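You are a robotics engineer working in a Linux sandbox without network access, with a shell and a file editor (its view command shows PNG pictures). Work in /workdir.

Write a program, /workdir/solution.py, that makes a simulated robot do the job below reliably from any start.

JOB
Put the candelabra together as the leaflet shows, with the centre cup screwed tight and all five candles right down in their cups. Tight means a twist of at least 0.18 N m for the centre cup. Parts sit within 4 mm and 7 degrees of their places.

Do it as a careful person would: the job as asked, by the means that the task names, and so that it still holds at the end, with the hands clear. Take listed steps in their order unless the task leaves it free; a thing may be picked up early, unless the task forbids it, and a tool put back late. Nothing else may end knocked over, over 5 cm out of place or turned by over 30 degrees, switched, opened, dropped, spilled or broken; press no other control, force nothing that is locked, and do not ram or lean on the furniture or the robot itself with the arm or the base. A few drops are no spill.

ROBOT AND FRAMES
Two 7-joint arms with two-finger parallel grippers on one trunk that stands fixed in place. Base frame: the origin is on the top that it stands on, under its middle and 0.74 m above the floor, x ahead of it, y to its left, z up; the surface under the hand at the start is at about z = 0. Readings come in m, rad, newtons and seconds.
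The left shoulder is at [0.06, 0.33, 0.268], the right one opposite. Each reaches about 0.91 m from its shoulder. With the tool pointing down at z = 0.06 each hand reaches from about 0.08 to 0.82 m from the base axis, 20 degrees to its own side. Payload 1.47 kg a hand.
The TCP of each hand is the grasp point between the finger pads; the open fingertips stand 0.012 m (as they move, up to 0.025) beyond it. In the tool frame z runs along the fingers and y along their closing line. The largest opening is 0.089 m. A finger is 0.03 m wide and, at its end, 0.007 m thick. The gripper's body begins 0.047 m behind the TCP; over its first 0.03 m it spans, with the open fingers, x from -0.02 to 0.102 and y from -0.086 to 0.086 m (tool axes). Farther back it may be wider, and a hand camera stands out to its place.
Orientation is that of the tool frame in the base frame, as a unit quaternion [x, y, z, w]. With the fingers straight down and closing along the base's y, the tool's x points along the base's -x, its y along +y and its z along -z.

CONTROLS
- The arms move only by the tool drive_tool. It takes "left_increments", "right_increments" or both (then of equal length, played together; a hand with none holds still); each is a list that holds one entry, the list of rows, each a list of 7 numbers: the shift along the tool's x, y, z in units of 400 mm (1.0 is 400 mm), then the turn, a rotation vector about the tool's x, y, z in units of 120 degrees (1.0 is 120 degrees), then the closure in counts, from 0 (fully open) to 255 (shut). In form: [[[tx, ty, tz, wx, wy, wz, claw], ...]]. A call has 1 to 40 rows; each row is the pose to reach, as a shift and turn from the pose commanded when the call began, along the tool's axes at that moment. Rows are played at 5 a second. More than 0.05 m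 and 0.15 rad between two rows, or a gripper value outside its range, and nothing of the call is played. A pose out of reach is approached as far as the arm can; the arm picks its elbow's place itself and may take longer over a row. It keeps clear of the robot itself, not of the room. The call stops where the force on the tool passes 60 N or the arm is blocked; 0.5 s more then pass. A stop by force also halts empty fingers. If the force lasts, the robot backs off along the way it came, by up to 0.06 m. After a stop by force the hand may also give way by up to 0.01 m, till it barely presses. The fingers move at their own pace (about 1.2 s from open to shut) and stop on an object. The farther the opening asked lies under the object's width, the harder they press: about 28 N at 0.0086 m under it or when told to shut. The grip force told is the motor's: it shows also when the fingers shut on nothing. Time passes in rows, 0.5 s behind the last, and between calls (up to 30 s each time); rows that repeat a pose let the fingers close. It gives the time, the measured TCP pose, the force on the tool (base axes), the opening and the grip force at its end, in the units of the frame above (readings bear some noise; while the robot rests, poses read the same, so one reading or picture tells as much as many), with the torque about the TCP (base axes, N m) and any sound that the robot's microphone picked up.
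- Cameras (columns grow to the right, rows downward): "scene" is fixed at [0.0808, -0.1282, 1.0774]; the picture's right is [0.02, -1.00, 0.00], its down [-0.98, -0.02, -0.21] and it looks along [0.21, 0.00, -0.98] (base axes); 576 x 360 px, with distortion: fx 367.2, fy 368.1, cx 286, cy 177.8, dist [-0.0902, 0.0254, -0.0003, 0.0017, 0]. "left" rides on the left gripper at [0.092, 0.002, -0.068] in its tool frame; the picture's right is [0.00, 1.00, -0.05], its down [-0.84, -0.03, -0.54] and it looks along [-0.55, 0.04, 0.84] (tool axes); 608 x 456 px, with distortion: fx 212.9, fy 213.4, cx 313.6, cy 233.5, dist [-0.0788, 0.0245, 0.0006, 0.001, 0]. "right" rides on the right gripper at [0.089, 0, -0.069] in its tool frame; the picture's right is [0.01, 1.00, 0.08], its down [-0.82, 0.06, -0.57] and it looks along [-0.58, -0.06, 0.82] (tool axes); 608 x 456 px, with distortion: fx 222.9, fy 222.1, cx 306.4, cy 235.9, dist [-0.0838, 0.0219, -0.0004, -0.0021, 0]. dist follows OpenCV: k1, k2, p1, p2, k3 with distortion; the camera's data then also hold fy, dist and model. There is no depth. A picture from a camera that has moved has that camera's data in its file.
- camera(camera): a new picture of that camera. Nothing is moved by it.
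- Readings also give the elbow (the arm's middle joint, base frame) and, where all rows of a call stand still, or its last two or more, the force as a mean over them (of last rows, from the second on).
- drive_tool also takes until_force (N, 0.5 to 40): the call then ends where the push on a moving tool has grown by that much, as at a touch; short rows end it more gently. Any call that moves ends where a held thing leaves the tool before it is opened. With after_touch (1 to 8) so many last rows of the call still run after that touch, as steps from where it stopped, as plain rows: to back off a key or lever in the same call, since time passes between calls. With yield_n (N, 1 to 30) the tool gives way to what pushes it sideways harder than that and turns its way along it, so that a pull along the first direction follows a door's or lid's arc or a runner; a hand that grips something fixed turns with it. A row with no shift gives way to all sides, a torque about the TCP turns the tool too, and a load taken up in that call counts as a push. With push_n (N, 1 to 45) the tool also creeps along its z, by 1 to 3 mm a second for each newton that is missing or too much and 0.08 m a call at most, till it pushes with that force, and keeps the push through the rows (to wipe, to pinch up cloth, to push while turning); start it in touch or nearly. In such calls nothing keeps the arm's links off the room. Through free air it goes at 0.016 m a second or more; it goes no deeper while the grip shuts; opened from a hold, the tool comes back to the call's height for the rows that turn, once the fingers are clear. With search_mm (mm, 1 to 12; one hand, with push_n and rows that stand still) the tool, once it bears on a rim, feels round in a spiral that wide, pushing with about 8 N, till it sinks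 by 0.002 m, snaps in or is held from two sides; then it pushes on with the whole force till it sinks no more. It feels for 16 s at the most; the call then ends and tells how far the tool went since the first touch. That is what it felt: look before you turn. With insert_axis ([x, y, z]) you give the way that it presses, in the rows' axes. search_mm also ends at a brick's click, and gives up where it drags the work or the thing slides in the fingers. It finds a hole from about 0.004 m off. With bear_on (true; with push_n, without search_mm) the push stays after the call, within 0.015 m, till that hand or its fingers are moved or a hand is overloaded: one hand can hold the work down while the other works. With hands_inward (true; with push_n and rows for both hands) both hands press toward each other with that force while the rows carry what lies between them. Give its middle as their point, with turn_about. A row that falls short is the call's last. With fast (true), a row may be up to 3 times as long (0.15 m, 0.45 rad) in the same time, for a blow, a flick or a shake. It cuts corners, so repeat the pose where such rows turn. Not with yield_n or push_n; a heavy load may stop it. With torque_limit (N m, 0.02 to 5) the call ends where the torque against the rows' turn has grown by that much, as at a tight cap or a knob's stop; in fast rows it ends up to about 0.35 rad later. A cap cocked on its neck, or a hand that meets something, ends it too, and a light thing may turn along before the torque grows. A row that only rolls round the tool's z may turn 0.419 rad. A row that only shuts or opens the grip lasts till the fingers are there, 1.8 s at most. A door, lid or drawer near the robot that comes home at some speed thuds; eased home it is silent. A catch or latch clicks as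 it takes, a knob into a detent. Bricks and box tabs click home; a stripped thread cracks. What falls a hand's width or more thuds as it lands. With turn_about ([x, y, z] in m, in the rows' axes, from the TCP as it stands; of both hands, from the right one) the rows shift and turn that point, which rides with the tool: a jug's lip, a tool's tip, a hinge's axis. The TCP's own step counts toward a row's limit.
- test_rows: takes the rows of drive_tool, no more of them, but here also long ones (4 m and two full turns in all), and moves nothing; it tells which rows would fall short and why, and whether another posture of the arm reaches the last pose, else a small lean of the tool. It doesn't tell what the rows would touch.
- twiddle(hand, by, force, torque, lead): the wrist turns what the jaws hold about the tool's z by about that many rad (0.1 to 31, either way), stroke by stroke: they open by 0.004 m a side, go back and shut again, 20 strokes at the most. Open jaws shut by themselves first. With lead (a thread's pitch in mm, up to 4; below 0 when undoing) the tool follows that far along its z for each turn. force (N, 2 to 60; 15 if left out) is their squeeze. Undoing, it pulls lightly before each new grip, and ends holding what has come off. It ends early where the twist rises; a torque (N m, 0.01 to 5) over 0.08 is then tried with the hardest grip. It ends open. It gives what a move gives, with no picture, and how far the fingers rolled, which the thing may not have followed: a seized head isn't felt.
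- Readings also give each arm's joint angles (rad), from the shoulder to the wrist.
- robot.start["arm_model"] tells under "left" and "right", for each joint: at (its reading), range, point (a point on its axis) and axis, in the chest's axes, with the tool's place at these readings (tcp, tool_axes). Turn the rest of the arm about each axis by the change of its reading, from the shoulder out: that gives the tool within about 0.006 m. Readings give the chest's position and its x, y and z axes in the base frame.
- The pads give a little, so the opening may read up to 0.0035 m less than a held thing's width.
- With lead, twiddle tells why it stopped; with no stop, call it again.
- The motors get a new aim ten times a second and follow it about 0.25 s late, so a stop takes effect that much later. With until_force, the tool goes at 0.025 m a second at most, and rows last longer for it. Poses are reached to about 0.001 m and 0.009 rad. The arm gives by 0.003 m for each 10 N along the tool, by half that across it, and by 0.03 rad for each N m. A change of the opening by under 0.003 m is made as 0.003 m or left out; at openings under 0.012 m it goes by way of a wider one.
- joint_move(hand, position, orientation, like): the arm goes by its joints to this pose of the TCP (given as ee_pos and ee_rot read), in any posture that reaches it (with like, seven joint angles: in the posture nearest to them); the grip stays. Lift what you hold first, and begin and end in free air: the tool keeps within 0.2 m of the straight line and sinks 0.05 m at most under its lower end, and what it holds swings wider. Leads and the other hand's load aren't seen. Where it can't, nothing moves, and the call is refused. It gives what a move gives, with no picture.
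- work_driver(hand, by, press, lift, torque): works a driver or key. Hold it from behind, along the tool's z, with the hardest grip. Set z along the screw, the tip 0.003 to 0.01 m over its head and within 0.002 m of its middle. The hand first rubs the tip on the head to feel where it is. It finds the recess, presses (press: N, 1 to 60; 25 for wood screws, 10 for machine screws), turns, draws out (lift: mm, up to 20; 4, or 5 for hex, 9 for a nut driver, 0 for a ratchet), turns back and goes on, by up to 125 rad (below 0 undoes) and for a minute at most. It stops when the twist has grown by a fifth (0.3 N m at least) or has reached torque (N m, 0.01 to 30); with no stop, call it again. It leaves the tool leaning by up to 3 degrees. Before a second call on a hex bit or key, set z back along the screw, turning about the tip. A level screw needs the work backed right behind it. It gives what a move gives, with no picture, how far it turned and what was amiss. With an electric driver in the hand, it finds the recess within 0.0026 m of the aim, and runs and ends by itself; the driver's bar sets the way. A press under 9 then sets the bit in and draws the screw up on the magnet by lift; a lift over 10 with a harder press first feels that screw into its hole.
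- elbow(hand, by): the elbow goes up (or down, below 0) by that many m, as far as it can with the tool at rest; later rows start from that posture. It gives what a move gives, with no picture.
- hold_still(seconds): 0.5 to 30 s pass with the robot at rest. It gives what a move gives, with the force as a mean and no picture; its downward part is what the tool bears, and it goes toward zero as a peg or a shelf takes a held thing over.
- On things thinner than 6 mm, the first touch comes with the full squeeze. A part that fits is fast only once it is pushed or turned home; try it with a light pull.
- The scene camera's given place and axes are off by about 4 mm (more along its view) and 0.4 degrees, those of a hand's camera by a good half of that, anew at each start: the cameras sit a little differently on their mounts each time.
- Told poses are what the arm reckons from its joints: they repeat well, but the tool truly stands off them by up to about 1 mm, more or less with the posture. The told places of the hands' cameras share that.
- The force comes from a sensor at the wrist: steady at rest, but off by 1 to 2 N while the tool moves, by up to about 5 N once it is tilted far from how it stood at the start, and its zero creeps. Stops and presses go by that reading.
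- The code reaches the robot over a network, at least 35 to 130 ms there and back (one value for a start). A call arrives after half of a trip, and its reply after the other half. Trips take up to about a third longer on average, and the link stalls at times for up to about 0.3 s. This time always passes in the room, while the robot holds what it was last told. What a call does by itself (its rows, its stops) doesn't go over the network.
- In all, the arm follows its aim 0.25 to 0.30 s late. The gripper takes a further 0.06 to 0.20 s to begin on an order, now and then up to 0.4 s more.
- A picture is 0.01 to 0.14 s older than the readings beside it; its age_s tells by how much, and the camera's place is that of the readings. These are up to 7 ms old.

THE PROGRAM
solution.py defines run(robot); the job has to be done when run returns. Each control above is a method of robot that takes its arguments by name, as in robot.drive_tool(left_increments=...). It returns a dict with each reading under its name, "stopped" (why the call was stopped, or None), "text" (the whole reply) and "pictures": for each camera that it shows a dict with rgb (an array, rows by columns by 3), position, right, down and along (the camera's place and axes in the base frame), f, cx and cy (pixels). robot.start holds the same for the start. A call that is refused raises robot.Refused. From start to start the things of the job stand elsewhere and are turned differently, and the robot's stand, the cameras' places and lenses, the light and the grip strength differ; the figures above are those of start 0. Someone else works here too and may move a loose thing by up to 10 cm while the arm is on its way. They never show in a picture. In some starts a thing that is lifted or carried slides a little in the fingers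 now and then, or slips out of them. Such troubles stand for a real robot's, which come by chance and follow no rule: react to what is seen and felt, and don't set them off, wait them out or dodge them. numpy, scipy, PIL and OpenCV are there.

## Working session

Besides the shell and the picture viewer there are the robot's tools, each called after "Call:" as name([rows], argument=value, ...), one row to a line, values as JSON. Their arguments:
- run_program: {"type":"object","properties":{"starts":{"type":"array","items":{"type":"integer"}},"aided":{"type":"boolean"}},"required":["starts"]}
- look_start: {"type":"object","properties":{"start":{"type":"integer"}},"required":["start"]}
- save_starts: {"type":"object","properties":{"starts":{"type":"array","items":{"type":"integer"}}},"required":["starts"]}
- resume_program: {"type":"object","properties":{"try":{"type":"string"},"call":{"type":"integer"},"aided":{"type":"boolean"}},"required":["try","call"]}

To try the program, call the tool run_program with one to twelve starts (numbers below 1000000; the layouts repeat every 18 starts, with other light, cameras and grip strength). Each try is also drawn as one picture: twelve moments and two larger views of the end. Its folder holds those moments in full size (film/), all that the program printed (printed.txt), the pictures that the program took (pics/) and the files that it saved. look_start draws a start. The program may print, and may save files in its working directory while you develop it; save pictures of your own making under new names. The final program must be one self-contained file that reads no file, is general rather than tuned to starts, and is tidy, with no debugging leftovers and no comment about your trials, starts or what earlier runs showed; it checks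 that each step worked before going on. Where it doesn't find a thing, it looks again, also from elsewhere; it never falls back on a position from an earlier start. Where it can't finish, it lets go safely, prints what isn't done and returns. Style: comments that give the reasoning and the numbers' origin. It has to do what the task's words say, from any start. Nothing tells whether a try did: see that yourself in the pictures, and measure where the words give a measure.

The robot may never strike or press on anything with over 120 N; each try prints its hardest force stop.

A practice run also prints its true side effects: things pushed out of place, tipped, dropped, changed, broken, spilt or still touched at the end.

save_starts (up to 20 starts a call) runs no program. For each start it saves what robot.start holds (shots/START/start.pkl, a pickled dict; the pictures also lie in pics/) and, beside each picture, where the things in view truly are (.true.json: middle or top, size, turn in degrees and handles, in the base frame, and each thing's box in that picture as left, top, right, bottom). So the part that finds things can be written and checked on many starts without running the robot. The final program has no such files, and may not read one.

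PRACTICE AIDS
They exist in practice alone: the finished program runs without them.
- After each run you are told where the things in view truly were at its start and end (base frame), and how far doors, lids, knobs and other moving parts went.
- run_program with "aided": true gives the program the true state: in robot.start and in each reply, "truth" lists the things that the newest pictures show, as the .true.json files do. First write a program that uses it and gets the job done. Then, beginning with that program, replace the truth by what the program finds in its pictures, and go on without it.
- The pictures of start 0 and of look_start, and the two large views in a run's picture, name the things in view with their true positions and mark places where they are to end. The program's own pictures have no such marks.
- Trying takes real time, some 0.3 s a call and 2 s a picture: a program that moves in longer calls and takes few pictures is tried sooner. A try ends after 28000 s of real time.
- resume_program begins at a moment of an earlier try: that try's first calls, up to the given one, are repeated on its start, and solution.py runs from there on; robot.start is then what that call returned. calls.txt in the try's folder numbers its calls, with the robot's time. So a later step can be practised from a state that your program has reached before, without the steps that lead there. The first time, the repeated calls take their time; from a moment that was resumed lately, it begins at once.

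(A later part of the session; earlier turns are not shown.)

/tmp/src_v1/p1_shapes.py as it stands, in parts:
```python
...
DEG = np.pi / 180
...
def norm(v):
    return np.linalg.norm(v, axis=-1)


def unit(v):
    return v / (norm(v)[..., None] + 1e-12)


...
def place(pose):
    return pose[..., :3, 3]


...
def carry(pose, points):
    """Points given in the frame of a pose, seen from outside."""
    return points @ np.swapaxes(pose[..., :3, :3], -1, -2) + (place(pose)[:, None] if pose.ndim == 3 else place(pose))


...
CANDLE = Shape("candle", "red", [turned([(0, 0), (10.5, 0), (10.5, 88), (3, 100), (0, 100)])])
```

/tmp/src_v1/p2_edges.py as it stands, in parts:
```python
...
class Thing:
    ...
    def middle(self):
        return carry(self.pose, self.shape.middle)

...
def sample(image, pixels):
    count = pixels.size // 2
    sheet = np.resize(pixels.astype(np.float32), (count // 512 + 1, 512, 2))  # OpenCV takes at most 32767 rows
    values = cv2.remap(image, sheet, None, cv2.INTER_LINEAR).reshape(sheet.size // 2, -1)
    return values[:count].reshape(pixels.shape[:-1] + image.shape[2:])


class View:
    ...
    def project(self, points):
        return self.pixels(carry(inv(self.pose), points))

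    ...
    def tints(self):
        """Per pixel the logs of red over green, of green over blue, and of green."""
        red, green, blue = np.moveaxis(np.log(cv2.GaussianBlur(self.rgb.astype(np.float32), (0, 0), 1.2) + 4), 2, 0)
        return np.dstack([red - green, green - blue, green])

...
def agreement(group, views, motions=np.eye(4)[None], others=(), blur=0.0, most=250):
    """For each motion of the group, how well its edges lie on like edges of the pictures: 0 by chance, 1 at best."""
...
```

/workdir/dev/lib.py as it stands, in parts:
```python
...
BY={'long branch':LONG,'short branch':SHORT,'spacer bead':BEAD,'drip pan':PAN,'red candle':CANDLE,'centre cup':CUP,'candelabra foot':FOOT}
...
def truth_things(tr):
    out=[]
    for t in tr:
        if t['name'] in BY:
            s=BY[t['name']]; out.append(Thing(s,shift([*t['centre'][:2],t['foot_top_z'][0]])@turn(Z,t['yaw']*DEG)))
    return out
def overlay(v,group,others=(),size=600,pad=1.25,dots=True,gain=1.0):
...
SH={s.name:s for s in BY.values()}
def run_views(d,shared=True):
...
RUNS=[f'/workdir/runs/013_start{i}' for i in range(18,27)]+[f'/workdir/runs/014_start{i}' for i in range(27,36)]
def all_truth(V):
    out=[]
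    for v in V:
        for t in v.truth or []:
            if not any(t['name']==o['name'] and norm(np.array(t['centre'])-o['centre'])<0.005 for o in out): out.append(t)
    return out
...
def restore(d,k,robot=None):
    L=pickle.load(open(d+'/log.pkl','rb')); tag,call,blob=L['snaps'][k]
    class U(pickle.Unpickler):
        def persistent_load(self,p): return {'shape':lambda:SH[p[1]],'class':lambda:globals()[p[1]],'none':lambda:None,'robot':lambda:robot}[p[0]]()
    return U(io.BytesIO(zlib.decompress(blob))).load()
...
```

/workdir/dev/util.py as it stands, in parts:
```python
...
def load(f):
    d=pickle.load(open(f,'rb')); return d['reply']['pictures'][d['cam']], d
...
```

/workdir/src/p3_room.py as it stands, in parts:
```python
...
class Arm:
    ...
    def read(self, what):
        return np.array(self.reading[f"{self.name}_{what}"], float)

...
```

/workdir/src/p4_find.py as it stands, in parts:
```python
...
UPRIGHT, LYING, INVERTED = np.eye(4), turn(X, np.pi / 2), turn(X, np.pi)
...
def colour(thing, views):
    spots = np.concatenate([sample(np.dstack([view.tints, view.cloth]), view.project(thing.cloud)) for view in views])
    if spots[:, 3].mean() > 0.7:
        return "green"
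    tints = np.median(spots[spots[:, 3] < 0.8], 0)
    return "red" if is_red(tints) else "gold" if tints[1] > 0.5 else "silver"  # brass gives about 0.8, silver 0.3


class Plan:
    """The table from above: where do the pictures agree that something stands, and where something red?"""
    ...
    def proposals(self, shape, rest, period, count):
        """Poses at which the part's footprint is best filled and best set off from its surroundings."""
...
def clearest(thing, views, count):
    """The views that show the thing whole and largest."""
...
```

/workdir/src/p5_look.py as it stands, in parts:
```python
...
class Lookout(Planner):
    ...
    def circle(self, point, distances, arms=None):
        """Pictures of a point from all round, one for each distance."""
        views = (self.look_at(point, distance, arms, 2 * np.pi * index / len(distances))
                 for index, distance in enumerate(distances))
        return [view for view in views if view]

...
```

```bash
cd /workdir && for s in 1 4; do grep -E 'tighten|run_down' runs/020_start$s/printed.txt | sed -e 's/ q \[[^]]*\]//' | cut -c1-200; done; tail -12 runs/020_start1/printed.txt | cut -c1-220
```

```text
    [295] open_to<run_down<advance r [321.9 104.9 198.1] e [-0.1 -0.1  0. ] yaw 4.2 lean 0.2 F [ 0.3  0.  -0.2] M [-0.02  0.05  0.  ] op 38.1 t 586.4  
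    [296] move<run_down<advance r [322.9 104.7 198.2] e [ 0.1 -0.1  0.1] yaw 4.2 lean 0.2 F [ 0.3 -0.1 -0.2] M [ 0.    0.04 -0.01] op 38.1 t 587.4  
    [297] run_down<advance<persist r [321.3 104.9 195.9] e [0. 0. 0.] yaw -175.4 lean 0.2 F [ 0.1 -0.2 -0.4] M [0.02 0.02 0.  ] op 44.0 t 632.0  {'fingers rolled': 12.566, 'strokes': 5}
    [298] run_down<advance<persist r [321.9 104.1 193. ] e [0. 0. 0.] yaw -116.0 lean 0.8 F [ 0.  -0.4 -0.2] M [ 0.05  0.01 -0.01] op 44.0 t 693.2 STOP the twist at the wrist rose to the torque asked 
* ==== tighten centre cup after call 301 [snap 8]
    [302] open_to<tighten<persist r [322.3 105.5 263.3] e [-0.   0.5  0.3] yaw -116.0 lean 0.8 F [ 0.2 -0.2 -0.1] M [ 0.02  0.03 -0.01] op 46.0 t 698.2  
    [303] travel<tighten<persist r [322.4 104.9 240.2] e [-0.2  0.1  0.1] yaw -165.7 lean 0.3 F [ 0.3 -0.3 -0.2] M [ 0.04  0.05 -0.01] op 46.0 t 699.9  
    [304] feel<tighten<persist r [322.9 104.5 179.8] e [ 0.3 -0.3 -0.3] yaw -165.7 lean 0.4 F [ 0.1 -0.3 -0.1] M [0.03 0.02 0.  ] op 46.0 t 703.7  
    [305] open_to<tighten<persist r [322.9 104.6 180.2] e [ 0.3 -0.2  0.1] yaw -165.7 lean 0.2 F [0.  0.2 0.2] M [ 0.01  0.03 -0.01] op 34.1 t 705.3  
    [306] tighten<persist<work r [323.1 105.4 180. ] e [ 0.5  0.6 -0.1] yaw -165.6 lean 0.1 F [-3.8 -6.2 15.2] M [-0.2   0.12 -0.01] op 34.1 t 706.9  
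    [307] tighten<persist<work r [323.1 105.5 180. ] e [ 0.5  0.7 -0.1] yaw -168.5 lean 0.1 F [-3.4 -5.1 14.6] M [-0.25  0.11  0.16] op 34.1 t 708.1  
    [308] tighten<persist<work r [323.  105.7 180. ] e [ 0.4  0.9 -0.1] yaw -171.5 lean 0.3 F [-3.2 -5.1 14.5] M [-0.22  0.07  0.15] op 34.1 t 709.3  
    [309] tighten<persist<work r [323.1 105.9 179.9] e [ 0.5  1.1 -0.2] yaw -174.3 lean 0.3 F [-1.2 -4.3 13.9] M [-0.21  0.05  0.23] op 34.1 t 710.5  
    [310] tighten<persist<work r [323.  106.6 180. ] e [ 0.4  1.8 -0.1] yaw -177.3 lean 0.5 F [-2.  -3.  13.4] M [0.01 0.1  0.18] op 34.1 t 711.6  
    [311] tighten<persist<work r [323.2 106.7 179.5] e [ 0.6  1.9 -0.6] yaw 179.3 lean 0.3 F [-0.9 -3.  13.4] M [-0.06  0.07  0.06] op 34.1 t 712.8  
    [312] tighten<persist<work r [323.6 106.5 178.9] e [ 1.   1.7 -1.2] yaw 176.7 lean 0.4 F [-1.3 -3.3 15.1] M [-0.1   0.08  0.2 ] op 33.7 t 714.0  
    [313] tighten<persist<work r [323.7 106.4 178.5] e [ 1.1  1.6 -1.6] yaw 173.9 lean 0.4 F [-1.  -2.3 13. ] M [-0.14  0.06  0.27] op 33.7 t 715.2  
    [314] tighten<persist<work r [323.8 106.6 178.1] e [ 1.2  1.8 -2. ] yaw 170.7 lean 0.3 F [-1.5 -3.5 15.1] M [-0.06  0.11  0.33] op 33.7 t 716.4  
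    [315] tighten<persist<work r [323.5 105.5 178.3] e [ 0.9  0.7 -1.8] yaw 170.1 lean 0.3 F [2.1 1.6 2.5] M [0.13 0.03 0.04] op 33.7 t 718.6  
    [316] open_to<let_go<tighten r [322.3 104.6 176.1] e [-1.2 -0.9 -2.2] yaw 170.1 lean 0.3 F [ 0.2  0.  -0.2] M [-0.01  0.04 -0.01] op 53.7 t 720.0  
    [317] move<let_go<tighten r [322.2 104.6 246.8] e [-1.1 -0.6 -1.5] yaw 170.1 lean 0.3 F [ 0.3 -0.1 -0.3] M [ 0.    0.06 -0.01] op 53.7 t 721.6  
    [164] open_to<run_down<advance r [438.5 132.8 206.7] e [0.2 0.2 0. ] yaw 14.3 lean 1.7 F [ 0.1 -0.1 -0.2] M [0.03 0.   0.01] op 38.9 t 333.4  
    [165] move<run_down<advance r [439.6 133.2 206.5] e [-0.2  0.4 -0.2] yaw 14.4 lean 0.0 F [ 0.2 -0.2  0. ] M [0.03 0.02 0.01] op 38.9 t 334.3  
    [166] run_down<advance<persist r [439.5 132.8 204.3] e [0. 0. 0.] yaw -165.9 lean 0.6 F [ 0.5  0.  -0.2] M [-0.01  0.07  0.01] op 43.9 t 377.1  {'fingers rolled': 12.566, 'strokes': 5}
    [167] run_down<advance<persist r [438.4 132.9 200.9] e [0. 0. 0.] yaw -165.3 lean 0.7 F [ 0.5 -0.3 -0.1] M [0.05 0.07 0.01] op 43.9 t 436.7 STOP the twist at the wrist rose to the torque asked for
* ==== tighten centre cup after call 170 [snap 4]
    [171] open_to<tighten<persist l [236.  477.7 339.8] e [-0.2 -0.2 -0.2] yaw -140.0 lean 0.3 F [0.3 0.1 0.3] M [ 0.01  0.04 -0.01] op 46.4 t 442.4  
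    [173] travel<tighten<persist l [389.9 366.3 311.5] e [ 0.3 -0.6 -0.2] yaw -159.1 lean 0.3 F [ 0.  -0.5  0.4] M [0.07 0.   0.  ] op 46.4 t 448.2  
    [174] travel<tighten<persist l [439.3 134.1 248.3] e [-0.4  1.1 -0.4] yaw -177.9 lean 0.1 F [-0.1 -0.6  0.5] M [ 0.1  -0.02  0.  ] op 46.4 t 450.4  
    [175] feel<tighten<persist l [439.9 133.4 189. ] e [0.2 0.4 0.3] yaw -177.9 lean 0.1 F [ 0.1 -0.2  0.4] M [0.05 0.01 0.  ] op 46.4 t 455.0  
    [176] open_to<tighten<persist l [440.  132.9 189.2] e [ 0.3 -0.1  0.5] yaw -177.9 lean 0.0 F [ 0.  -2.3  0.6] M [ 0.02 -0.02 -0.01] op 34.0 t 456.5  
    [177] tighten<persist<work l [440.6 132.6 188.9] e [ 0.9 -0.4  0.2] yaw -177.9 lean 0.1 F [-3.3 -0.3 12.5] M [0.1  0.17 0.01] op 34.0 t 458.1  
    [178] tighten<persist<work l [440.6 132.6 188.8] e [ 0.9 -0.4  0.1] yaw 179.4 lean 0.3 F [-4.5 -0.1 14.3] M [0.16 0.15 0.22] op 34.0 t 459.3  
    [179] tighten<persist<work l [440.8 132.6 188.8] e [ 1.1 -0.4  0.1] yaw 176.7 lean 0.2 F [-4.1 -0.2 14.4] M [0.23 0.07 0.2 ] op 34.0 t 460.5  
    [180] tighten<persist<work l [441.7 132.8 188.8] e [ 2.  -0.2  0.1] yaw 173.3 lean 0.4 F [-3.1 -0.3 14. ] M [0.24 0.1  0.29] op 34.0 t 461.7  
    [181] tighten<persist<work l [441.9 132.8 188.8] e [ 2.2 -0.2  0.1] yaw 170.8 lean 0.4 F [-2.  -0.3 13.2] M [ 0.18 -0.07  0.31] op 34.0 t 462.9  
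    [182] tighten<persist<work l [441.4 133.  188.8] e [ 1.7 -0.   0.1] yaw 170.4 lean 0.3 F [ 2.8 -0.9  1.2] M [ 0.08 -0.19  0.05] op 34.0 t 465.1  
    [183] open_to<let_go<tighten l [439.2 133.2 188.2] e [-2.2  0.2 -0.6] yaw 169.9 lean 0.3 F [-0.3 -0.1  0.2] M [ 0.03 -0.05  0.01] op 54.0 t 466.4  
    [184] move<let_go<tighten l [439.9 133.2 258.6] e [-1.2  0.  -0.2] yaw 169.9 lean 0.3 F [ 0.  -0.2  0.1] M [ 0.05 -0.01  0.01] op 54.0 t 468.0  
* gauge candle rise -1.0 agree 0.74 err [0.  0.4 0.3] tilt 0.7/0 (1.8s)
* track foot 0.65 err [0.7 0.  0.8] yaw 7.4 tilt 0.0/0 (0.7s)
* gauge candle rise 0.2 agree 0.67 err [ 0.7 -0.3 -0.7] tilt 2.9/3 (1.7s)
* track foot 0.65 err [0.6 0.1 0.8] yaw 7.4 tilt 0.0/0 (0.8s)
* gauge candle rise -0.8 agree 0.65 err [0.7 0.7 0.3] tilt 0.6/1 (1.7s)
* track foot 0.66 err [0.6 0.1 0.8] yaw 7.4 tilt 0.0/0 (0.7s)
* gauge candle rise 0.1 agree 0.71 err [0.6 0.4 0.3] tilt 1.8/2 (1.7s)
    [548] travel<park<withdraw l [305.4 124.3 339.7] e [ 0.3  0.1 -0.3] yaw 48.2 lean 0.3 F [-0.9 -0.7  0.2] M [ 0.11 -0.14  0.01] op 88.9 q [ 0.7 -0.5 -0.   2.2  0.   1.5 -1.6] t 1219.2  
    [549] travel<park<withdraw r [ 380.3 -329.9  340. ] e [0.  0.2 0. ] yaw 88.3 lean 0.3 F [0.2 0.3 0. ] M [-0.06  0.04  0.  ] op 88.9 q [-0.  -0.5  0.   2.2  0.   1.5  1.6] t 1220.2  
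The candelabra is put together.
                                                                                                                                                                                                                            
cpu 157 calls 549 views 135
```

```bash
cd /workdir && cat > /tmp/a.py <<'E'
import pickle,glob,numpy as np
for d in sorted(glob.glob('runs/01[5-9]*')+glob.glob('runs/020*')):
    try: L=pickle.load(open(d+'/log.pkl','rb'))
    except Exception as e: print(d,e); continue
    last=None
    for e in L['views']:
        tr={t['name']:t for t in e['truth'] or []}
        if 'centre cup' in tr and 'candelabra foot' in tr:
            c,f=tr['centre cup'],tr['candelabra foot']
            if c['centre'][2]>0.14 and np.hypot(*(np.array(c['centre'][:2])-f['centre'][:2]))<0.003:
                s=(round(c['yaw'],1),round(f['yaw'],1),round((c['yaw']-f['yaw'])%360,1), c['foot_top_z'],f['foot_top_z'],tr.get('short branch',{}).get('yaw'),tr.get('long branch',{}).get('yaw'))
                if s[:3]!=last: print(d,e['call'],s)
                last=s[:3]
E
python3 /tmp/a.py; sed -n 400,416p runs/020_start4/printed.txt | sed -e 's/ q \[[^]]*\]//' | cut -c1-230
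```

```text
runs/017_start4 190 (40.0, -144.0, 184.0, [0.148, 0.194], [-0.001, 0.161], -54.0, 36.0)
runs/017_start4 200 (41.0, -142.0, 183.0, [0.148, 0.194], [-0.001, 0.161], -52.0, 38.0)
runs/017_start4 205 (42.0, -141.0, 183.0, [0.148, 0.194], [-0.001, 0.161], -51.0, 39.0)
runs/017_start4 220 (42.0, -142.0, 184.0, [0.148, 0.194], [-0.001, 0.161], -52.0, 39.0)
runs/017_start4 235 (42.0, -141.0, 183.0, [0.148, 0.194], [-0.001, 0.161], -51.0, 39.0)
runs/017_start4 240 (41.0, -142.0, 183.0, [0.148, 0.194], [-0.001, 0.161], -52.0, 38.0)
runs/017_start4 245 (42.0, -142.0, 184.0, [0.148, 0.194], [-0.001, 0.161], -52.0, 38.0)
runs/018_start4 189 (84.0, -98.0, 182.0, [0.148, 0.194], [-0.001, 0.161], -8.0, 82.0)
runs/018_start4 214 (85.0, -98.0, 183.0, [0.148, 0.194], [-0.001, 0.161], -8.0, 83.0)
runs/019_start4 172 (96.0, -97.0, 193.0, [0.148, 0.194], [-0.001, 0.161], -7.0, 84.0)
runs/019_start4 183 (95.0, -97.0, 192.0, [0.148, 0.194], [-0.001, 0.161], -7.0, 83.0)
runs/019_start4 188 (93.0, -97.0, 190.0, [0.148, 0.194], [-0.001, 0.161], -7.0, 83.0)
runs/019_start4 193 (91.0, -97.0, 188.0, [0.148, 0.194], [-0.001, 0.161], -7.0, 83.0)
runs/019_start4 198 (89.0, -98.0, 187.0, [0.148, 0.194], [-0.001, 0.161], -8.0, 83.0)
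runs/019_start4 203 (87.0, -98.0, 185.0, [0.148, 0.194], [-0.001, 0.161], -8.0, 83.0)
runs/019_start4 208 (85.0, -98.0, 183.0, [0.148, 0.194], [-0.001, 0.161], -8.0, 82.0)
runs/019_start4 213 (83.0, -99.0, 182.0, [0.148, 0.194], [-0.001, 0.161], -9.0, 82.0)
runs/019_start4 218 (82.0, -100.0, 182.0, [0.148, 0.194], [-0.001, 0.161], -10.0, 80.0)
runs/019_start4 223 (80.0, -102.0, 182.0, [0.148, 0.194], [-0.001, 0.161], -12.0, 79.0)
runs/019_start4 228 (78.0, -103.0, 181.0, [0.148, 0.194], [-0.001, 0.161], -13.0, 77.0)
runs/019_start4 233 (76.0, -104.0, 180.0, [0.148, 0.194], [-0.001, 0.161], -15.0, 76.0)
runs/019_start4 238 (74.0, -106.0, 180.0, [0.148, 0.194], [-0.001, 0.161], -16.0, 74.0)
runs/020_start1 301 (-129.0, -86.0, 317.0, [0.139, 0.185], [-0.009, 0.152], 4.0, -86.0)
runs/020_start1 318 (-145.0, -88.0, 303.0, [0.139, 0.185], [-0.009, 0.152], 2.0, -88.0)
runs/020_start1 437 (-145.0, -87.0, 302.0, [0.139, 0.185], [-0.009, 0.152], 3.0, -87.0)
runs/020_start1 459 (-145.0, -88.0, 303.0, [0.139, 0.185], [-0.009, 0.152], 2.0, -87.0)
runs/020_start1 483 (-147.0, -90.0, 303.0, [0.139, 0.185], [-0.009, 0.152], 0.0, -90.0)
runs/020_start1 523 (-150.0, -93.0, 303.0, [0.139, 0.185], [-0.009, 0.152], -3.0, -93.0)
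runs/020_start4 170 (93.0, -97.0, 190.0, [0.148, 0.194], [-0.001, 0.161], 172.0, -98.0)
runs/020_start4 185 (81.0, -99.0, 180.0, [0.148, 0.194], [-0.001, 0.161], 170.0, -100.0)
runs/020_start4 219 (77.0, -103.0, 180.0, [0.148, 0.194], [-0.001, 0.161], 166.0, -104.0)
runs/020_start4 240 (79.0, -101.0, 180.0, [0.148, 0.194], [-0.001, 0.161], 167.0, -103.0)
runs/020_start4 258 (81.0, -99.0, 180.0, [0.148, 0.194], [-0.001, 0.161], 170.0, -100.0)
runs/020_start4 318 (80.0, -100.0, 180.0, [0.148, 0.194], [-0.001, 0.161], 169.0, -101.0)
runs/020_start4 391 (77.0, -104.0, 181.0, [0.148, 0.194], [-0.001, 0.161], 165.0, -105.0)
runs/020_start4 423 (75.0, -105.0, 180.0, [0.148, 0.194], [-0.001, 0.161], 164.0, -106.0)
runs/020_start4 479 (72.0, -108.0, 180.0, [0.148, 0.194], [-0.001, 0.161], 161.0, -109.0)
* sight_held candle agree 0.72 moved [0.2 0.5 2.6] [0.2 0.6 0. ] err [-1.3  0.4  0.6] tilt 0.4/0 (0.1s)
* track foot 0.63 err [-0.2 -1.2  0.4] yaw 1.1 tilt 0.0/0 (0.3s)
    [307] travel<insert<advance l [458.1 245.9 243.9] e [-0.4  0.1  0.6] yaw 147.5 lean 0.4 F [ 0.4 -0.6 -0.1] M [0.12 0.05 0.01] op 20.3 t 744.6  
    [308] feel<lower<insert l [458.6 246.2 219.6] e [0. 0. 0.] yaw 147.5 lean 0.5 F [-0.2  0.1 -0.8] M [0.13 0.   0.01] op 20.3 t 748.9 STOP stopped in row 18 (left hand): the force on the tool changed by as muc {'stopped in row 1
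    [309] lower<insert<advance l [457.9 245.8 211.9] e [0. 0. 0.] yaw 146.8 lean 0.3 F [2.1 0.9 4.8] M [ 0.22 -0.18 -0.04] op 20.9 t 766.0  {'the left tool went since the first touch': [-0.0009, -0.0002, -0.0075]}
    [310] feel<lower<insert l [457.4 245.8 211.9] e [0. 0. 0.] yaw 146.6 lean 0.5 F [ 2.1  0.  -0.5] M [ 0.13 -0.19  0.04] op 20.3 t 767.3 STOP stopped in row 3 (left hand): the force on the tool changed by as much {'stopped in ro
    [311] lower<insert<advance l [452.6 245.9 203. ] e [0. 0. 0.] yaw 142.2 lean 1.2 F [ 2.  -2.4  6.4] M [-0.14 -0.24  0.07] op 20.9 t 784.5  {'the left tool went since the first touch': [-0.0038, 0.0003, -0.0088]}
    [312] lower<insert<advance l [452.5 246.  203. ] e [-0.1  0.1  0. ] yaw 142.2 lean 1.3 F [ 1.8 -2.4  7. ] M [-0.13 -0.18  0.04] op 20.9 t 786.7  
* lower candle True calls 5 off(tool) [-5.2  3.1  0.3] (0.1s)
    [313] open_to<let_go<advance l [452.3 246.1 203. ] e [-0.2  0.1  0. ] yaw 142.3 lean 1.2 F [-0.1 -0.2  0. ] M [ 0.04 -0.04  0.01] op 41.6 t 788.5  
    [314] move<let_go<advance l [452.2 248.6 267.6] e [0. 0. 0.] yaw 142.3 lean 1.0 F [ 0.  -0.6  0.1] M [ 0.11  0.   -0.02] op 41.6 t 790.0  
  TROUBLE the left hand was held up [snap 12]
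* ==== recover candle after call 314 [snap 13]
    [315] feel<free_hands<recover l [452.7 249.2 327.8] e [-0.3 -0.2  0.2] yaw 142.3 lean 1.0 F [-0.1 -0.3 -0.4] M [ 0.07 -0.02  0.  ] op 41.6 t 793.6  
    [316] travel<look_at<<genexpr> l [502.3 127.7 332. ] e [ 0.1 -0.7  0.6] yaw 180.0 lean 0.4 F [-0.2 -0.1  0. ] M [ 0.03 -0.05  0.  ] op 41.6 t 795.5  
    [317] open_to<look_at<<genexpr> l [502.4 128.  332. ] e [ 0.2 -0.4  0.6] yaw 179.9 lean 0.2 F [-0.1 -0.5 -0.5] M [ 0.09 -0.02  0.  ] op 88.7 t 797.3  
  [318] look 74 left
```

```bash
cd /workdir && for s in 1; do grep -E 'lower<|let_go<advance' runs/020_start$s/printed.txt | sed -e 's/ q \[[^]]*\]//' -e 's/<insert<advance//' -e 's/<insert//'| cut -c1-250; done
```

```text
    [243] feel<lower r [321.6 107.5 164.5] e [0. 0. 0.] yaw 94.1 lean 0.2 F [ 0.2  0.6 -3.8] M [-0.02  0.08  0.  ] op 31.9 t 457.7 STOP stopped in row 18 (right hand): the force on the tool changed by as mu {'stopped in row 18 (right hand)': "the for
    [244] lower r [322.2 104.5 110.2] e [0. 0. 0.] yaw 93.1 lean 0.2 F [ 3.8 -0.2  1.7] M [-0.08  0.08  0.01] op 31.9 t 478.7  {'the right tool went since the first touch': [0.0003, -0.0029, -0.0032]}
    [245] open_to<let_go<advance r [322.  104.5 110.1] e [-0.2  0.  -0.1] yaw 93.1 lean 0.2 F [ 0.3  0.  -0.3] M [-0.01  0.05  0.  ] op 52.4 t 480.9  
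    [246] move<let_go<advance r [319.7 105.3 178.1] e [-2.3  0.8 -2.1] yaw 93.6 lean 0.2 F [ 0.4  0.  -0.1] M [-0.01  0.06 -0.01] op 52.4 t 482.5  
    [259] feel<lower r [322.7 103.8 157.6] e [0. 0. 0.] yaw 93.9 lean 0.4 F [-0.2  0.5 -1.6] M [ 0.03  0.09 -0.01] op 36.3 t 507.2 STOP stopped in row 25 (right hand): the force on the tool changed by as mu {'stopped in row 25 (right hand)': "the for
    [260] lower r [322.7 106.2 127. ] e [0. 0. 0.] yaw 93.2 lean 0.5 F [-2.5 -3.5  5.5] M [-0.02 -0.02 -0.03] op 36.3 t 526.6  {'the right tool went since the first touch': [-0.001, 0.0026, -0.0025]}
    [261] open_to<let_go<advance r [322.9 106.  127. ] e [ 0.2 -0.2  0. ] yaw 93.4 lean 0.5 F [ 0.1  0.  -0.2] M [-0.01  0.04 -0.01] op 56.3 t 529.1  
    [262] move<let_go<advance r [322.4 108.  194.9] e [ 0.   1.3 -2.1] yaw 93.9 lean 0.5 F [ 0.3 -0.1 -0.5] M [-0.01  0.06 -0.01] op 56.3 t 530.6  
    [278] feel<lower r [322.5 104.9 151.9] e [0. 0. 0.] yaw 4.4 lean 0.5 F [ 0.5  0.  -2.3] M [-0.02  0.06  0.  ] op 31.9 t 561.2 STOP stopped in row 34 (right hand): the force on the tool changed by as mu {'stopped in row 34 (right hand)': "the forc
    [279] open_to<let_go<advance r [322.4 104.9 151.8] e [ 0.1 -0.1 -0.1] yaw 4.4 lean 0.5 F [ 0.2  0.  -0.3] M [-0.01  0.03  0.  ] op 52.4 t 562.6  
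    [280] move<let_go<advance r [322.1 104.9 222.2] e [0.2 0.2 0.3] yaw 4.4 lean 0.5 F [ 0.2  0.  -0.3] M [-0.02  0.04 -0.01] op 52.4 t 564.2  
    [294] feel<lower r [322.6 104.9 198.1] e [ 0.6 -0.1  2.8] yaw 4.2 lean 0.2 F [ 1.4  0.4 -2. ] M [ 0.02 -0.02 -0.01] op 28.8 t 585.2 STOP stopped in row 21 (right hand): the force on the tool changed by as mu {'stopped in row 21 (right hand)': "th
    [299] open_to<let_go<advance r [321.9 104.1 193. ] e [0. 0. 0.] yaw -116.0 lean 0.8 F [ 0.1 -0.3 -0.3] M [ 0.04  0.03 -0.01] op 64.0 t 694.6  
    [300] move<let_go<advance r [322.2 105.5 263.6] e [-0.1  0.5  0.6] yaw -115.9 lean 0.8 F [ 0.  -0.3 -0.2] M [ 0.02  0.01 -0.01] op 64.0 t 696.2  
    [333] feel<lower r [327.   -9.8 128.2] e [0.1 0.2 3.5] yaw 92.3 lean 0.2 F [ 0.2 -0.1  0. ] M [0.02 0.03 0.  ] op 56.1 t 748.4 STOP stopped in row 32 (right hand): the force on the tool changed by as mu {'stopped in row 32 (right hand)': "the for
    [334] open_to<let_go<advance r [326.9  -9.8 128.2] e [0.  0.2 0. ] yaw 92.3 lean 0.2 F [ 0.2 -0.3 -0.3] M [ 0.03  0.04 -0.01] op 76.8 t 750.0  
    [335] move<let_go<advance r [326.9 -10.5 198. ] e [ 0.1 -0.8 -0.2] yaw 92.3 lean 0.2 F [ 0.2 -0.1 -0.4] M [ 0.01  0.04 -0.01] op 76.8 t 751.6  
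    [356] feel<lower r [317.3 220.6 129. ] e [0. 0. 0.] yaw -110.5 lean 0.9 F [ 0.   0.  -0.1] M [-0.02  0.02  0.  ] op 54.8 t 794.3 STOP stopped in row 32 (right hand): the force on the tool changed by as mu {'stopped in row 32 (right hand)': "the f
    [357] open_to<let_go<advance r [317.4 220.6 129. ] e [ 0.  -0.3  0. ] yaw -110.5 lean 0.9 F [0.2 0.  0. ] M [-0.01  0.04  0.01] op 74.8 t 795.7  
    [358] move<let_go<advance r [316.9 220.2 199.1] e [0.1 0.1 0.1] yaw -110.4 lean 0.9 F [ 0.4 -0.1 -0.3] M [0.01 0.06 0.  ] op 74.8 t 797.3  
    [373] feel<lower r [236.4 102.6 166.5] e [0. 0. 0.] yaw -178.4 lean 0.5 F [ 0.4 -0.4  0.5] M [0.   0.09 0.01] op 56.1 t 824.1 STOP stopped in row 32 (right hand): the force on the tool changed by as mu {'stopped in row 32 (right hand)': "the forc
    [374] open_to<let_go<advance r [236.4 102.6 166.4] e [-0.5 -0.2 -0.1] yaw -178.4 lean 0.5 F [ 0.6 -0.1 -0.1] M [0.   0.08 0.  ] op 76.8 t 825.9  
    [375] move<let_go<advance r [236.3 102.  236.6] e [-0.  -0.4  0.1] yaw -178.4 lean 0.5 F [ 0.4 -0.2  0. ] M [ 0.02  0.06 -0.01] op 76.8 t 827.4  
    [406] feel<lower r [406.9 109.7 165.5] e [0. 0. 0.] yaw -177.9 lean 0.6 F [0.6 0.1 0.2] M [ 0.05  0.07 -0.01] op 55.2 t 888.2 STOP stopped in row 33 (right hand): the force on the tool changed by as mu {'stopped in row 33 (right hand)': "the forc
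    [407] open_to<let_go<advance r [406.9 109.8 165.5] e [0.  0.3 0. ] yaw -177.9 lean 0.6 F [0.5 0.1 0. ] M [-0.04  0.07 -0.01] op 75.2 t 889.6  
    [408] move<let_go<advance r [405.9 109.4 236.3] e [-0.1 -0.3  0.8] yaw -177.9 lean 0.6 F [ 0.6  0.2 -0.1] M [-0.05  0.09  0.  ] op 75.2 t 891.2  
    [430] feel<lower l [328.1 -10.  209.5] e [0. 0. 0.] yaw 160.2 lean 0.1 F [-0.9  0.2  0.1] M [-0.03 -0.13  0.01] op 20.9 t 933.8 STOP stopped in row 18 (left hand): the force on the tool changed by as muc {'stopped in row 18 (left hand)': "the for
    [431] lower l [327.8  -9.8 202.7] e [0. 0. 0.] yaw 160.2 lean 0.4 F [-0.5 -0.3  1. ] M [ 0.01 -0.12  0.  ] op 20.9 t 936.7 STOP stopped in row 2 (left hand): it sank and bears again, or is held from {'the left tool went since the first touch': [0
    [432] feel<lower l [327.8  -9.9 202.7] e [0. 0. 0.] yaw 160.2 lean 0.4 F [-0.6 -0.3  1. ] M [ 0.03 -0.12  0.  ] op 20.9 t 937.8 STOP stopped in row 3 (left hand): the force on the tool changed by as much {'stopped in row 3 (left hand)': "the forc
    [433] lower l [328.3 -10.  191.3] e [0. 0. 0.] yaw 160.2 lean 0.6 F [-0.8  0.3  1. ] M [-0.03 -0.14  0.01] op 20.9 t 941.2 STOP stopped in row 2 (left hand): it sank and bears again, or is held from {'the left tool went since the first touch': [0
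    [434] lower l [328.5 -10.4 191.2] e [ 0.2 -0.4 -0.1] yaw 160.3 lean 0.8 F [-2.8  2.9  8.7] M [0.16 0.01 0.04] op 20.9 t 943.4  
    [435] open_to<let_go<advance l [328.5 -10.3 191.2] e [0.  0.1 0. ] yaw 160.2 lean 0.8 F [-0.7  0.3  0.4] M [-0.03 -0.1   0.01] op 41.6 t 945.2  
    [436] move<let_go<advance l [328.7 -10.6 257.4] e [-0.5  0.5 -3.8] yaw 160.2 lean 0.8 F [-0.8 -0.2  0.1] M [ 0.04 -0.11  0.  ] op 41.6 t 946.8  
    [452] feel<lower l [317.2 222.3 209.3] e [0. 0. 0.] yaw -109.0 lean 0.6 F [-1.5 -0.6  1. ] M [ 0.04 -0.1   0.01] op 20.9 t 971.3 STOP stopped in row 19 (left hand): the force on the tool changed by as muc {'stopped in row 19 (left hand)': "the fo
    [453] lower l [316.7 221.7 201.4] e [0. 0. 0.] yaw -109.0 lean 1.2 F [-0.9 -0.2  1.2] M [ 0.   -0.14  0.  ] op 20.9 t 974.5 STOP stopped in row 2 (left hand): it sank and bears again, or is held from {'the left tool went since the first touch': [
    [454] feel<lower l [316.8 221.7 201.3] e [0. 0. 0.] yaw -109.0 lean 1.1 F [-0.9 -0.1  0.8] M [ 0.03 -0.12  0.01] op 20.9 t 975.5 STOP stopped in row 3 (left hand): the force on the tool changed by as much {'stopped in row 3 (left hand)': "the for
    [455] lower l [316.8 221.5 191.1] e [0. 0. 0.] yaw -109.1 lean 0.9 F [-0.8 -0.7  1.6] M [ 0.04 -0.14  0.01] op 20.9 t 978.6 STOP stopped in row 2 (left hand): it sank and bears again, or is held from {'the left tool went since the first touch': [
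    [456] lower l [317.1 221.3 191. ] e [ 0.3 -0.2 -0.1] yaw -109.1 lean 0.7 F [-3.2  0.6  7.6] M [0.1  0.02 0.01] op 20.9 t 980.8  
    [457] open_to<let_go<advance l [317.  221.4 191. ] e [-0.1  0.1  0. ] yaw -109.1 lean 0.8 F [-0.9 -0.3  0.7] M [ 0.05 -0.14  0.01] op 41.6 t 982.6  
    [458] move<let_go<advance l [316.1 222.5 257.6] e [-0.5  0.5 -3.4] yaw -109.1 lean 0.8 F [-0.8 -0.3  0.6] M [ 0.06 -0.13  0.01] op 41.6 t 984.2  
    [476] feel<lower l [237.1 102.8 245.7] e [0. 0. 0.] yaw -132.0 lean 0.6 F [-0.9 -0.4  0.9] M [-0.03 -0.12  0.01] op 20.9 t 1012.7 STOP stopped in row 18 (left hand): the force on the tool changed by as muc {'stopped in row 18 (left hand)': "the f
    [477] lower l [236.1 102.2 238.5] e [0. 0. 0.] yaw -131.2 lean 0.4 F [-1.8 -0.4  5.8] M [ 0.01 -0.06  0.04] op 20.9 t 1029.9  {'the left tool went since the first touch': [-0.0013, -0.0003, -0.0075]}
    [478] feel<lower l [236.3 102.3 238.1] e [0. 0. 0.] yaw -131.7 lean 0.4 F [-1.5 -2.5  0. ] M [-0.12 -0.18 -0.01] op 20.9 t 1031.0 STOP stopped in row 3 (left hand): the force on the tool changed by as much {'stopped in row 3 (left hand)': "the fo
    [479] lower l [237.4 102.8 230.7] e [0. 0. 0.] yaw -130.5 lean 1.4 F [-6.7  0.6  9.3] M [ 0.09  0.25 -0.02] op 20.9 t 1048.2  {'the left tool went since the first touch': [0.001, 0.0005, -0.0072]}
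    [480] lower l [237.  103.2 230.6] e [-0.4  0.4 -0.1] yaw -131.0 lean 0.8 F [-6.1 -1.1  7. ] M [0.04 0.1  0.01] op 20.9 t 1050.3  
    [481] open_to<let_go<advance l [237.  103.2 230.6] e [0. 0. 0.] yaw -131.0 lean 0.8 F [-1.1 -0.2  0.5] M [ 0.04 -0.18  0.  ] op 41.6 t 1052.2  
    [482] move<let_go<advance l [238.2 102.9 297.3] e [ 0.3  0.  -3.3] yaw -131.0 lean 0.5 F [-1.1 -0.1  0.4] M [ 0.02 -0.16  0.  ] op 41.6 t 1053.8  
    [496] feel<lower l [404.8 100.9 246.1] e [0. 0. 0.] yaw -134.8 lean 0.6 F [-1.2 -1.5 -0.3] M [-0.08 -0.11  0.02] op 20.9 t 1075.7 STOP stopped in row 18 (left hand): the force on the tool changed by as muc {'stopped in row 18 (left hand)': "the f
    [497] lower l [403.8  99.9 229.5] e [0. 0. 0.] yaw -135.0 lean 0.8 F [-1.1 -0.7  1.1] M [ 0.   -0.19  0.02] op 20.9 t 1080.2 STOP stopped in row 2 (left hand): it sank and bears again, or is held from {'the left tool went since the first touch': 
    [498] lower l [404.1  99.6 229.5] e [ 0.3 -0.3  0. ] yaw -134.8 lean 0.8 F [-3.7  1.   7.9] M [ 0.11 -0.06  0.01] op 20.9 t 1082.4  
    [499] open_to<let_go<advance l [404.   99.6 229.5] e [-0.1  0.   0. ] yaw -134.8 lean 0.8 F [-1.2 -0.2  0.4] M [ 0.05 -0.18  0.  ] op 41.6 t 1084.2  
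    [500] move<let_go<advance l [404.3  99.1 295.9] e [-0.2  0.4 -3.6] yaw -134.8 lean 0.8 F [-0.9  0.2  0.2] M [-0.02 -0.14  0.01] op 41.6 t 1085.8  
    [514] feel<lower l [320.  101.4 266.1] e [0. 0. 0.] yaw -130.1 lean 0.4 F [-1.3 -0.9  0.1] M [-0.02 -0.11  0.01] op 20.9 t 1109.1 STOP stopped in row 19 (left hand): the force on the tool changed by as muc {'stopped in row 19 (left hand)': "the f
    [515] lower l [321.5 101.7 259.7] e [0. 0. 0.] yaw -130.5 lean 0.7 F [-1.2 -0.5  0.2] M [ 0.04 -0.13  0.  ] op 20.9 t 1119.1 STOP stopped in row 2 (left hand): it sank and bears again, or is held from {'the left tool went since the first touch': 
    [516] feel<lower l [321.5 101.6 259.7] e [0. 0. 0.] yaw -130.5 lean 0.7 F [-0.9 -0.7  0.3] M [ 0.09 -0.1   0.01] op 20.9 t 1120.2 STOP stopped in row 3 (left hand): the force on the tool changed by as much {'stopped in row 3 (left hand)': "the fo
    [517] lower l [321.5 103.8 249. ] e [0. 0. 0.] yaw -131.5 lean 0.7 F [-2.8 -5.   9.3] M [-0.25 -0.01  0.05] op 20.9 t 1137.4  {'the left tool went since the first touch': [-0.0002, 0.0023, -0.0107]}
    [518] lower l [321.6 103.7 249. ] e [ 0.1 -0.1  0. ] yaw -130.7 lean 0.3 F [-3.1 -4.7  7.8] M [-0.14 -0.07  0.01] op 20.9 t 1139.6  
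    [519] open_to<let_go<advance l [321.6 103.6 249. ] e [ 0.  -0.1  0. ] yaw -130.7 lean 0.3 F [-1.  -0.6  0.2] M [ 0.1  -0.15  0.  ] op 41.6 t 1141.6  
    [520] move<let_go<advance l [321.9 106.3 314.3] e [0. 0. 0.] yaw -130.7 lean 0.8 F [-1.  -0.5 -0.2] M [ 0.08 -0.14  0.  ] op 41.6 t 1143.2  
```

```bash
cd /workdir && ls -la --time-style=full-iso runs/014_start*/printed.txt runs/020_start*/printed.txt | awk '{print $7,$9}'; grep -E 'candidates' runs/020_start1/printed.txt; grep -n -E -B3 'track candle' runs/020_start4/printed.txt | sed -e 's/ q \[[^]]*\]//' | grep -E 'look|track' | cut -c1-150
```

```text
03:23:07.314949868 runs/014_start27/printed.txt
03:23:25.874950651 runs/014_start28/printed.txt
03:23:25.818950649 runs/014_start29/printed.txt
03:23:20.902950441 runs/014_start30/printed.txt
03:23:11.898625260 runs/014_start31/printed.txt
03:23:32.867158667 runs/014_start32/printed.txt
03:23:24.118950577 runs/014_start33/printed.txt
03:23:07.462563497 runs/014_start34/printed.txt
03:23:26.014950657 runs/014_start35/printed.txt
05:10:17.867221098 runs/020_start1/printed.txt
05:14:28.143231654 runs/020_start4/printed.txt
* candidates foot [0.47, 0.21, 0.15, 0.08] (0.5s)
* candidates long branch [0.57, 0.2, 0.17, 0.14] (4.6s)
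* candidates short branch [0.58, 0.13] (2.0s)
* candidates drip pan [0.87, 0.86, 0.86, 0.86, 0.69, 0.69, 0.68] (0.8s)
* candidates bead [0.81, 0.55] (0.7s)
* candidates candle [0.61, 0.58, 0.56, 0.3, 0.29, 0.3, 0.28, 0.28] (2.7s)
* candidates centre cup [0.37, 0.22, 0.2, 0.17] (2.2s)
* candidates candle [0.62, 0.61] (2.1s)
367-  [279] look 69 right
368:* track candle 0.64 err [-0.1  0.5  0.9] tilt 0.0/0 (0.0s)
389-  [297] look 71 left
390:* track candle 0.78 err [0.9 0.4 0.9] tilt 0.0/0 (0.0s)
437-  [333] look 79 right
438:* track candle 0.62 err [5.8 0.7 0.9] tilt 0.0/0 (0.0s)
467-  [355] look 83 right
468:* track candle 0.58 err [-0.2  0.3  0.9] tilt 0.0/0 (0.0s)
489-  [373] look 85 left
490:* track candle 0.80 err [-0.5 -0.1  0.9] tilt 0.0/0 (0.0s)
534-  [406] look 93 left
535:* track candle 0.61 err [-1.  -0.5  0.9] tilt 0.0/0 (0.0s)
579-  [439] look 101 right
580:* track candle 0.60 err [-7.  -6.3  0.9] tilt 0.0/0 (0.0s)
582-  [441] look 102 right
583:* track candle 0.60 err [-6.4 -5.7  0.9] tilt 0.0/0 (0.0s)
604-  [459] look 104 left
605:* track candle 0.76 err [-0.4  0.8  0.9] tilt 0.0/0 (0.0s)
```

```bash
cd /workdir && for d in runs/012* runs/013_start18 runs/013_start26 runs/014_start27 runs/014_start35 runs/015* runs/016* runs/017* runs/018* runs/019* runs/020*; do echo $d $(stat -c %w $d | cut -c12-19) $(stat -c %y $d/printed.txt | cut -c12-19) $(tail -1 $d/printed.txt | cut -c1-60) $(tail -1 $d/calls.txt | cut -c1-60); done; ls runs/020_start1
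```

```text
runs/012_start5 03:17:17 03:19:15 cpu 1 calls 140 views 2 140 198.6 s hold_still
runs/013_start18 03:20:03 03:20:50 cpu 3 calls 34 views 15 34 45.7 s camera
runs/013_start26 03:20:17 03:21:16 cpu 5 calls 41 views 18 41 60.6 s camera
runs/014_start27 03:22:37 03:23:07 cpu 2 calls 21 views 11 21 25.4 s camera
runs/014_start35 03:22:37 03:23:26 cpu 3 calls 31 views 15 31 45.8 s camera
runs/015_start4 03:42:01 03:51:50 cpu 101 calls 273 views 86 273 558.6 s joint_move
runs/016_start4 03:53:45 03:58:59 cpu 92 calls 110 views 30 110 286.2 s joint_move
runs/017_start1 04:01:45 04:07:12 cpu 68 calls 165 views 46 165 335.9 s joint_move
runs/017_start4 04:01:44 04:13:00 cpu 132 calls 250 views 61 250 603.4 s joint_move
runs/018_start4 04:14:55 04:27:18 cpu 36 calls 249 views 9 249 593.3 s joint_move
runs/019_start4 04:29:31 04:36:27 cpu 2 calls 243 views 18 243 495.2 s camera
runs/020_start1 04:39:37 05:10:17 cpu 157 calls 549 views 135 549 1220.2 s joint_move
runs/020_start4 04:39:36 05:14:28 cpu 142 calls 512 views 119 512 1266.2 s joint_move
calls.txt
film
film.png
log.pkl
pics
printed.txt
solution.py
```

```bash
cd /workdir && cat > /tmp/a.py <<'E'
exec(open('dev/lib.py').read())
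V,M,L=run_views('runs/020_start4',False)
ims=[]
for k in (69,79,101,102):
    v=V[k]; th=[Thing(SH[n],p) for n,p,h in v.entry['things']]
    c=min([t for t in th if t.shape is CANDLE],key=lambda t:norm(t.middle-carry(v.tool,0.1*Z)))
    tr=min([t for t in v.truth if t['name']=='red candle'],key=lambda t:norm(c.middle-t['centre']))
    print(k,(c.middle-tr['centre'])*1000,tr['tilt'], 'view angle',np.arccos(unit(v.eye-c.middle)[2])/DEG)
    ims.append(overlay(v,[c],th,size=400,pad=2.2))
cv2.imwrite('/tmp/o.png',np.hstack(ims)[:,:,::-1])
E
python3 /tmp/a.py
```

```text
69 [0.   0.5  0.94] 0 view angle 29.25572137186318
79 [ 0.   -0.5   0.94] 0 view angle 29.063517934978492
101 [0.   0.   0.94] 0 view angle 40.145833515213134
102 [-7.05 -6.3   0.94] 0 view angle 39.9364989433464
```

View /tmp/o.png

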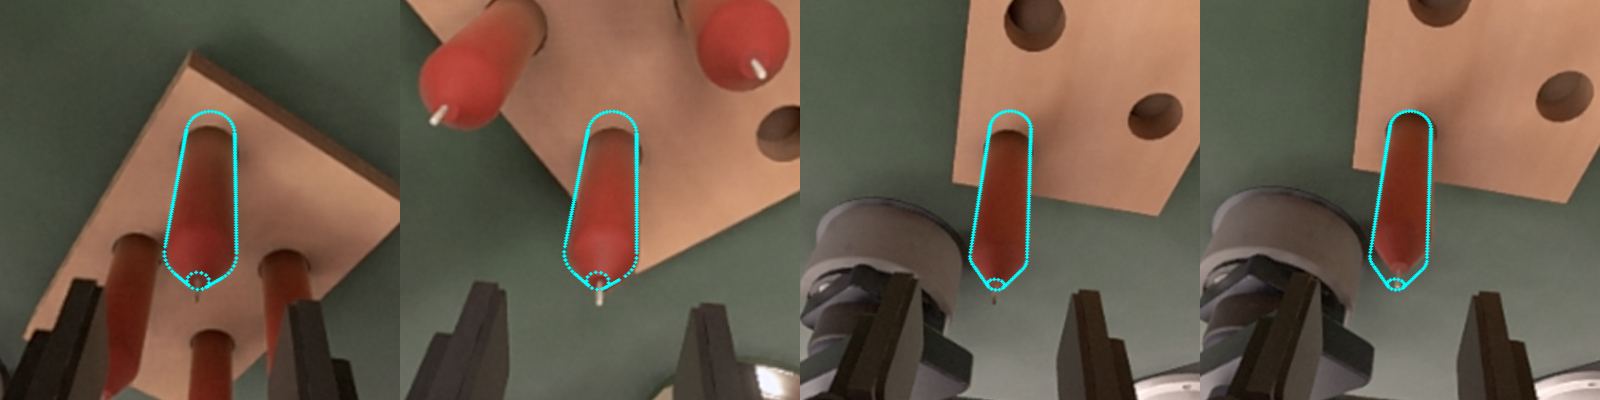

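```bash
cd /workdir && grep -n -E 'look [0-9]+|^\* (find|calib|ident)' runs/020_start1/printed.txt | head -75 | awk '{printf "%s ", ($1 ~ /\*/ ? "\n" $2 "\n" : $4 substr($5,1,1))}'; cat > /tmp/a.py <<'E'
exec(open('dev/lib.py').read())
V,M,L=run_views('runs/020_start1',True)
job,_=restore('runs/020_start1',0)
for a in job.arms: M[a.name].error=a.mount.error
cs=[t for t in job.things if t.shape is CANDLE]
views=V[:2]+V[6:22]
plan=Plan(job.table,views,[job.foot])
for c in cs:
    i,j=np.unravel_index(norm(plan.cells[...,:2]-c.middle[:2]).argmin(),plan.solid.shape)
    sh=clearest(c,views,4)
    print(c.middle,plan.red_high[i-1:i+2,j-1:j+2].mean(),[v.index for v in sh],colour(c,sh),agreement([c],sh))
    sp=np.concatenate([sample(np.dstack([view.tints, view.cloth]), view.project(c.cloud)) for view in sh]); t=np.median(sp,0); print('   ',t,t[0]-.4*t[1])
P=plan.proposals(CANDLE,UPRIGHT,0,20); print(place(P))
cv2.imwrite('/tmp/o.png',np.hstack([overlay(v,cs,size=400,pad=1.5) for v in sh])[:,:,::-1])
E
python3 /tmp/a.py
```

```text
0l 1r 2l 3l 4r 5r 6r 7r 8r 9r 10r 11r 12r 13r 14r 15l 16l 17l 18l 19l 20l 21l 22l 23l 
find
 24l 25l 26l 27l 28l 29r 30r 31r 32r 33r 
calibrate
 34l 35l 36l 
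identify
 37l 38l 39l 
identify
 
identify
 40l 41l 42l 
identify
 43r 44r 45r 
identify
 
find
 46r 47r 48r 49r 50r 51r 52r 53r 54r 55l 56l 57l 58l 59l 60l 61l 62l 63l 
find
 64r 65r [ 0.3  -0.12  0.05] 0.72124755 [1, 7, 8, 10] red [0.68]
    [0.73 0.68 3.98 0.  ] 0.45767325
[ 0.25 -0.17  0.05] 0.7949346 [8, 7, 9, 10] red [0.65]
    [0.71 0.7  4.04 0.  ] 0.43668988
[ 0.23 -0.11  0.05] 0.75143903 [8, 7, 10, 9] red [0.64]
    [0.75 0.69 3.96 0.  ] 0.47753662
[ 0.26 -0.23  0.05] 0.77372384 [9, 10, 7, 1] red [0.62]
    [0.7  0.69 4.04 0.  ] 0.4242031
[ 0.31 -0.18  0.05] 0.6200211 [7, 10, 1, 9] red [0.66]
    [0.7  0.66 4.03 0.  ] 0.43658644
[[ 0.52  0.76 -0.01]
 [ 0.25 -0.17 -0.01]
 [ 0.23 -0.11 -0.01]
 [ 0.27 -0.23 -0.01]
 [ 0.46  0.75 -0.01]
 [ 0.11  0.7  -0.01]
 [ 0.12  0.7  -0.01]
 [ 0.11  0.7  -0.01]
 [ 0.12  0.7  -0.01]
 [ 0.12  0.71 -0.01]
 [ 0.12  0.7  -0.01]
 [ 0.12  0.7  -0.01]
 [ 0.11  0.71 -0.01]
 [ 0.12  0.7  -0.01]
 [ 0.3  -0.12 -0.01]
 [ 0.31 -0.18 -0.01]
 [ 0.36  0.74 -0.01]
 [ 0.34  0.74 -0.01]
 [ 0.42  0.75 -0.01]
 [ 0.39  0.74 -0.01]]
```

```bash
cd /workdir && cat > /tmp/a.py <<'E'
exec(open('dev/lib.py').read())
import json
rows=[]
for d in RUNS+['runs/020_start1','runs/020_start4']:
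    V,M,L=run_views(d,True); V=[v for v in V[:24] if v.truth]
    tr=all_truth(V); th=[t for t,x in zip(truth_things(tr),[x for x in tr if x['name'] in BY]) if x['tilt']<10]
    for t in th:
        for cam in ('left','right'):
            sh=clearest(t,[v for v in V if v.cam==cam],3) if any(v.cam==cam for v in V) else []
            if not sh: continue
            sp=np.concatenate([sample(np.dstack([view.tints, view.cloth]), view.project(t.cloud)) for view in sh])
            m=np.median(sp[sp[:,3]<0.8],0)
            rows.append((d,cam,t.shape.name,t.shape.colour,m[0],m[1],norm(t.middle-sh[0].eye)))
pickle.dump(rows,open('/tmp/tints.pkl','wb'))
im=np.full((700,800,3),255,np.uint8)
px=lambda a,b:(int((a+0.4)*400),int(700-(b+0.2)*450))
for a in np.arange(-0.4,1.6,0.2): cv2.line(im,px(a,-1),px(a,2),(220,220,220)); cv2.putText(im,'%.1f'%a,px(a,-0.18),0,0.4,(0,0,0))
for b in np.arange(-0.2,1.4,0.2): cv2.line(im,px(-1,b),px(2,b),(220,220,220)); cv2.putText(im,'%.1f'%b,px(-0.4,b),0,0.4,(0,0,0))
cv2.line(im,px(0.42,0),px(0.42+0.56,1.4),(0,0,0)); cv2.line(im,px(-1,0.5),px(0.6,0.5),(0,0,0))
for d,cam,n,c,a,b,dist in rows:
    if dist<0.55: cv2.circle(im,px(a,b),2,{'red':(0,0,255),'gold':(0,170,220),'silver':(120,120,120)}[c],-1)
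cv2.imwrite('/tmp/o.png',im)
E
python3 /tmp/a.py
```

```text
(no output)
```

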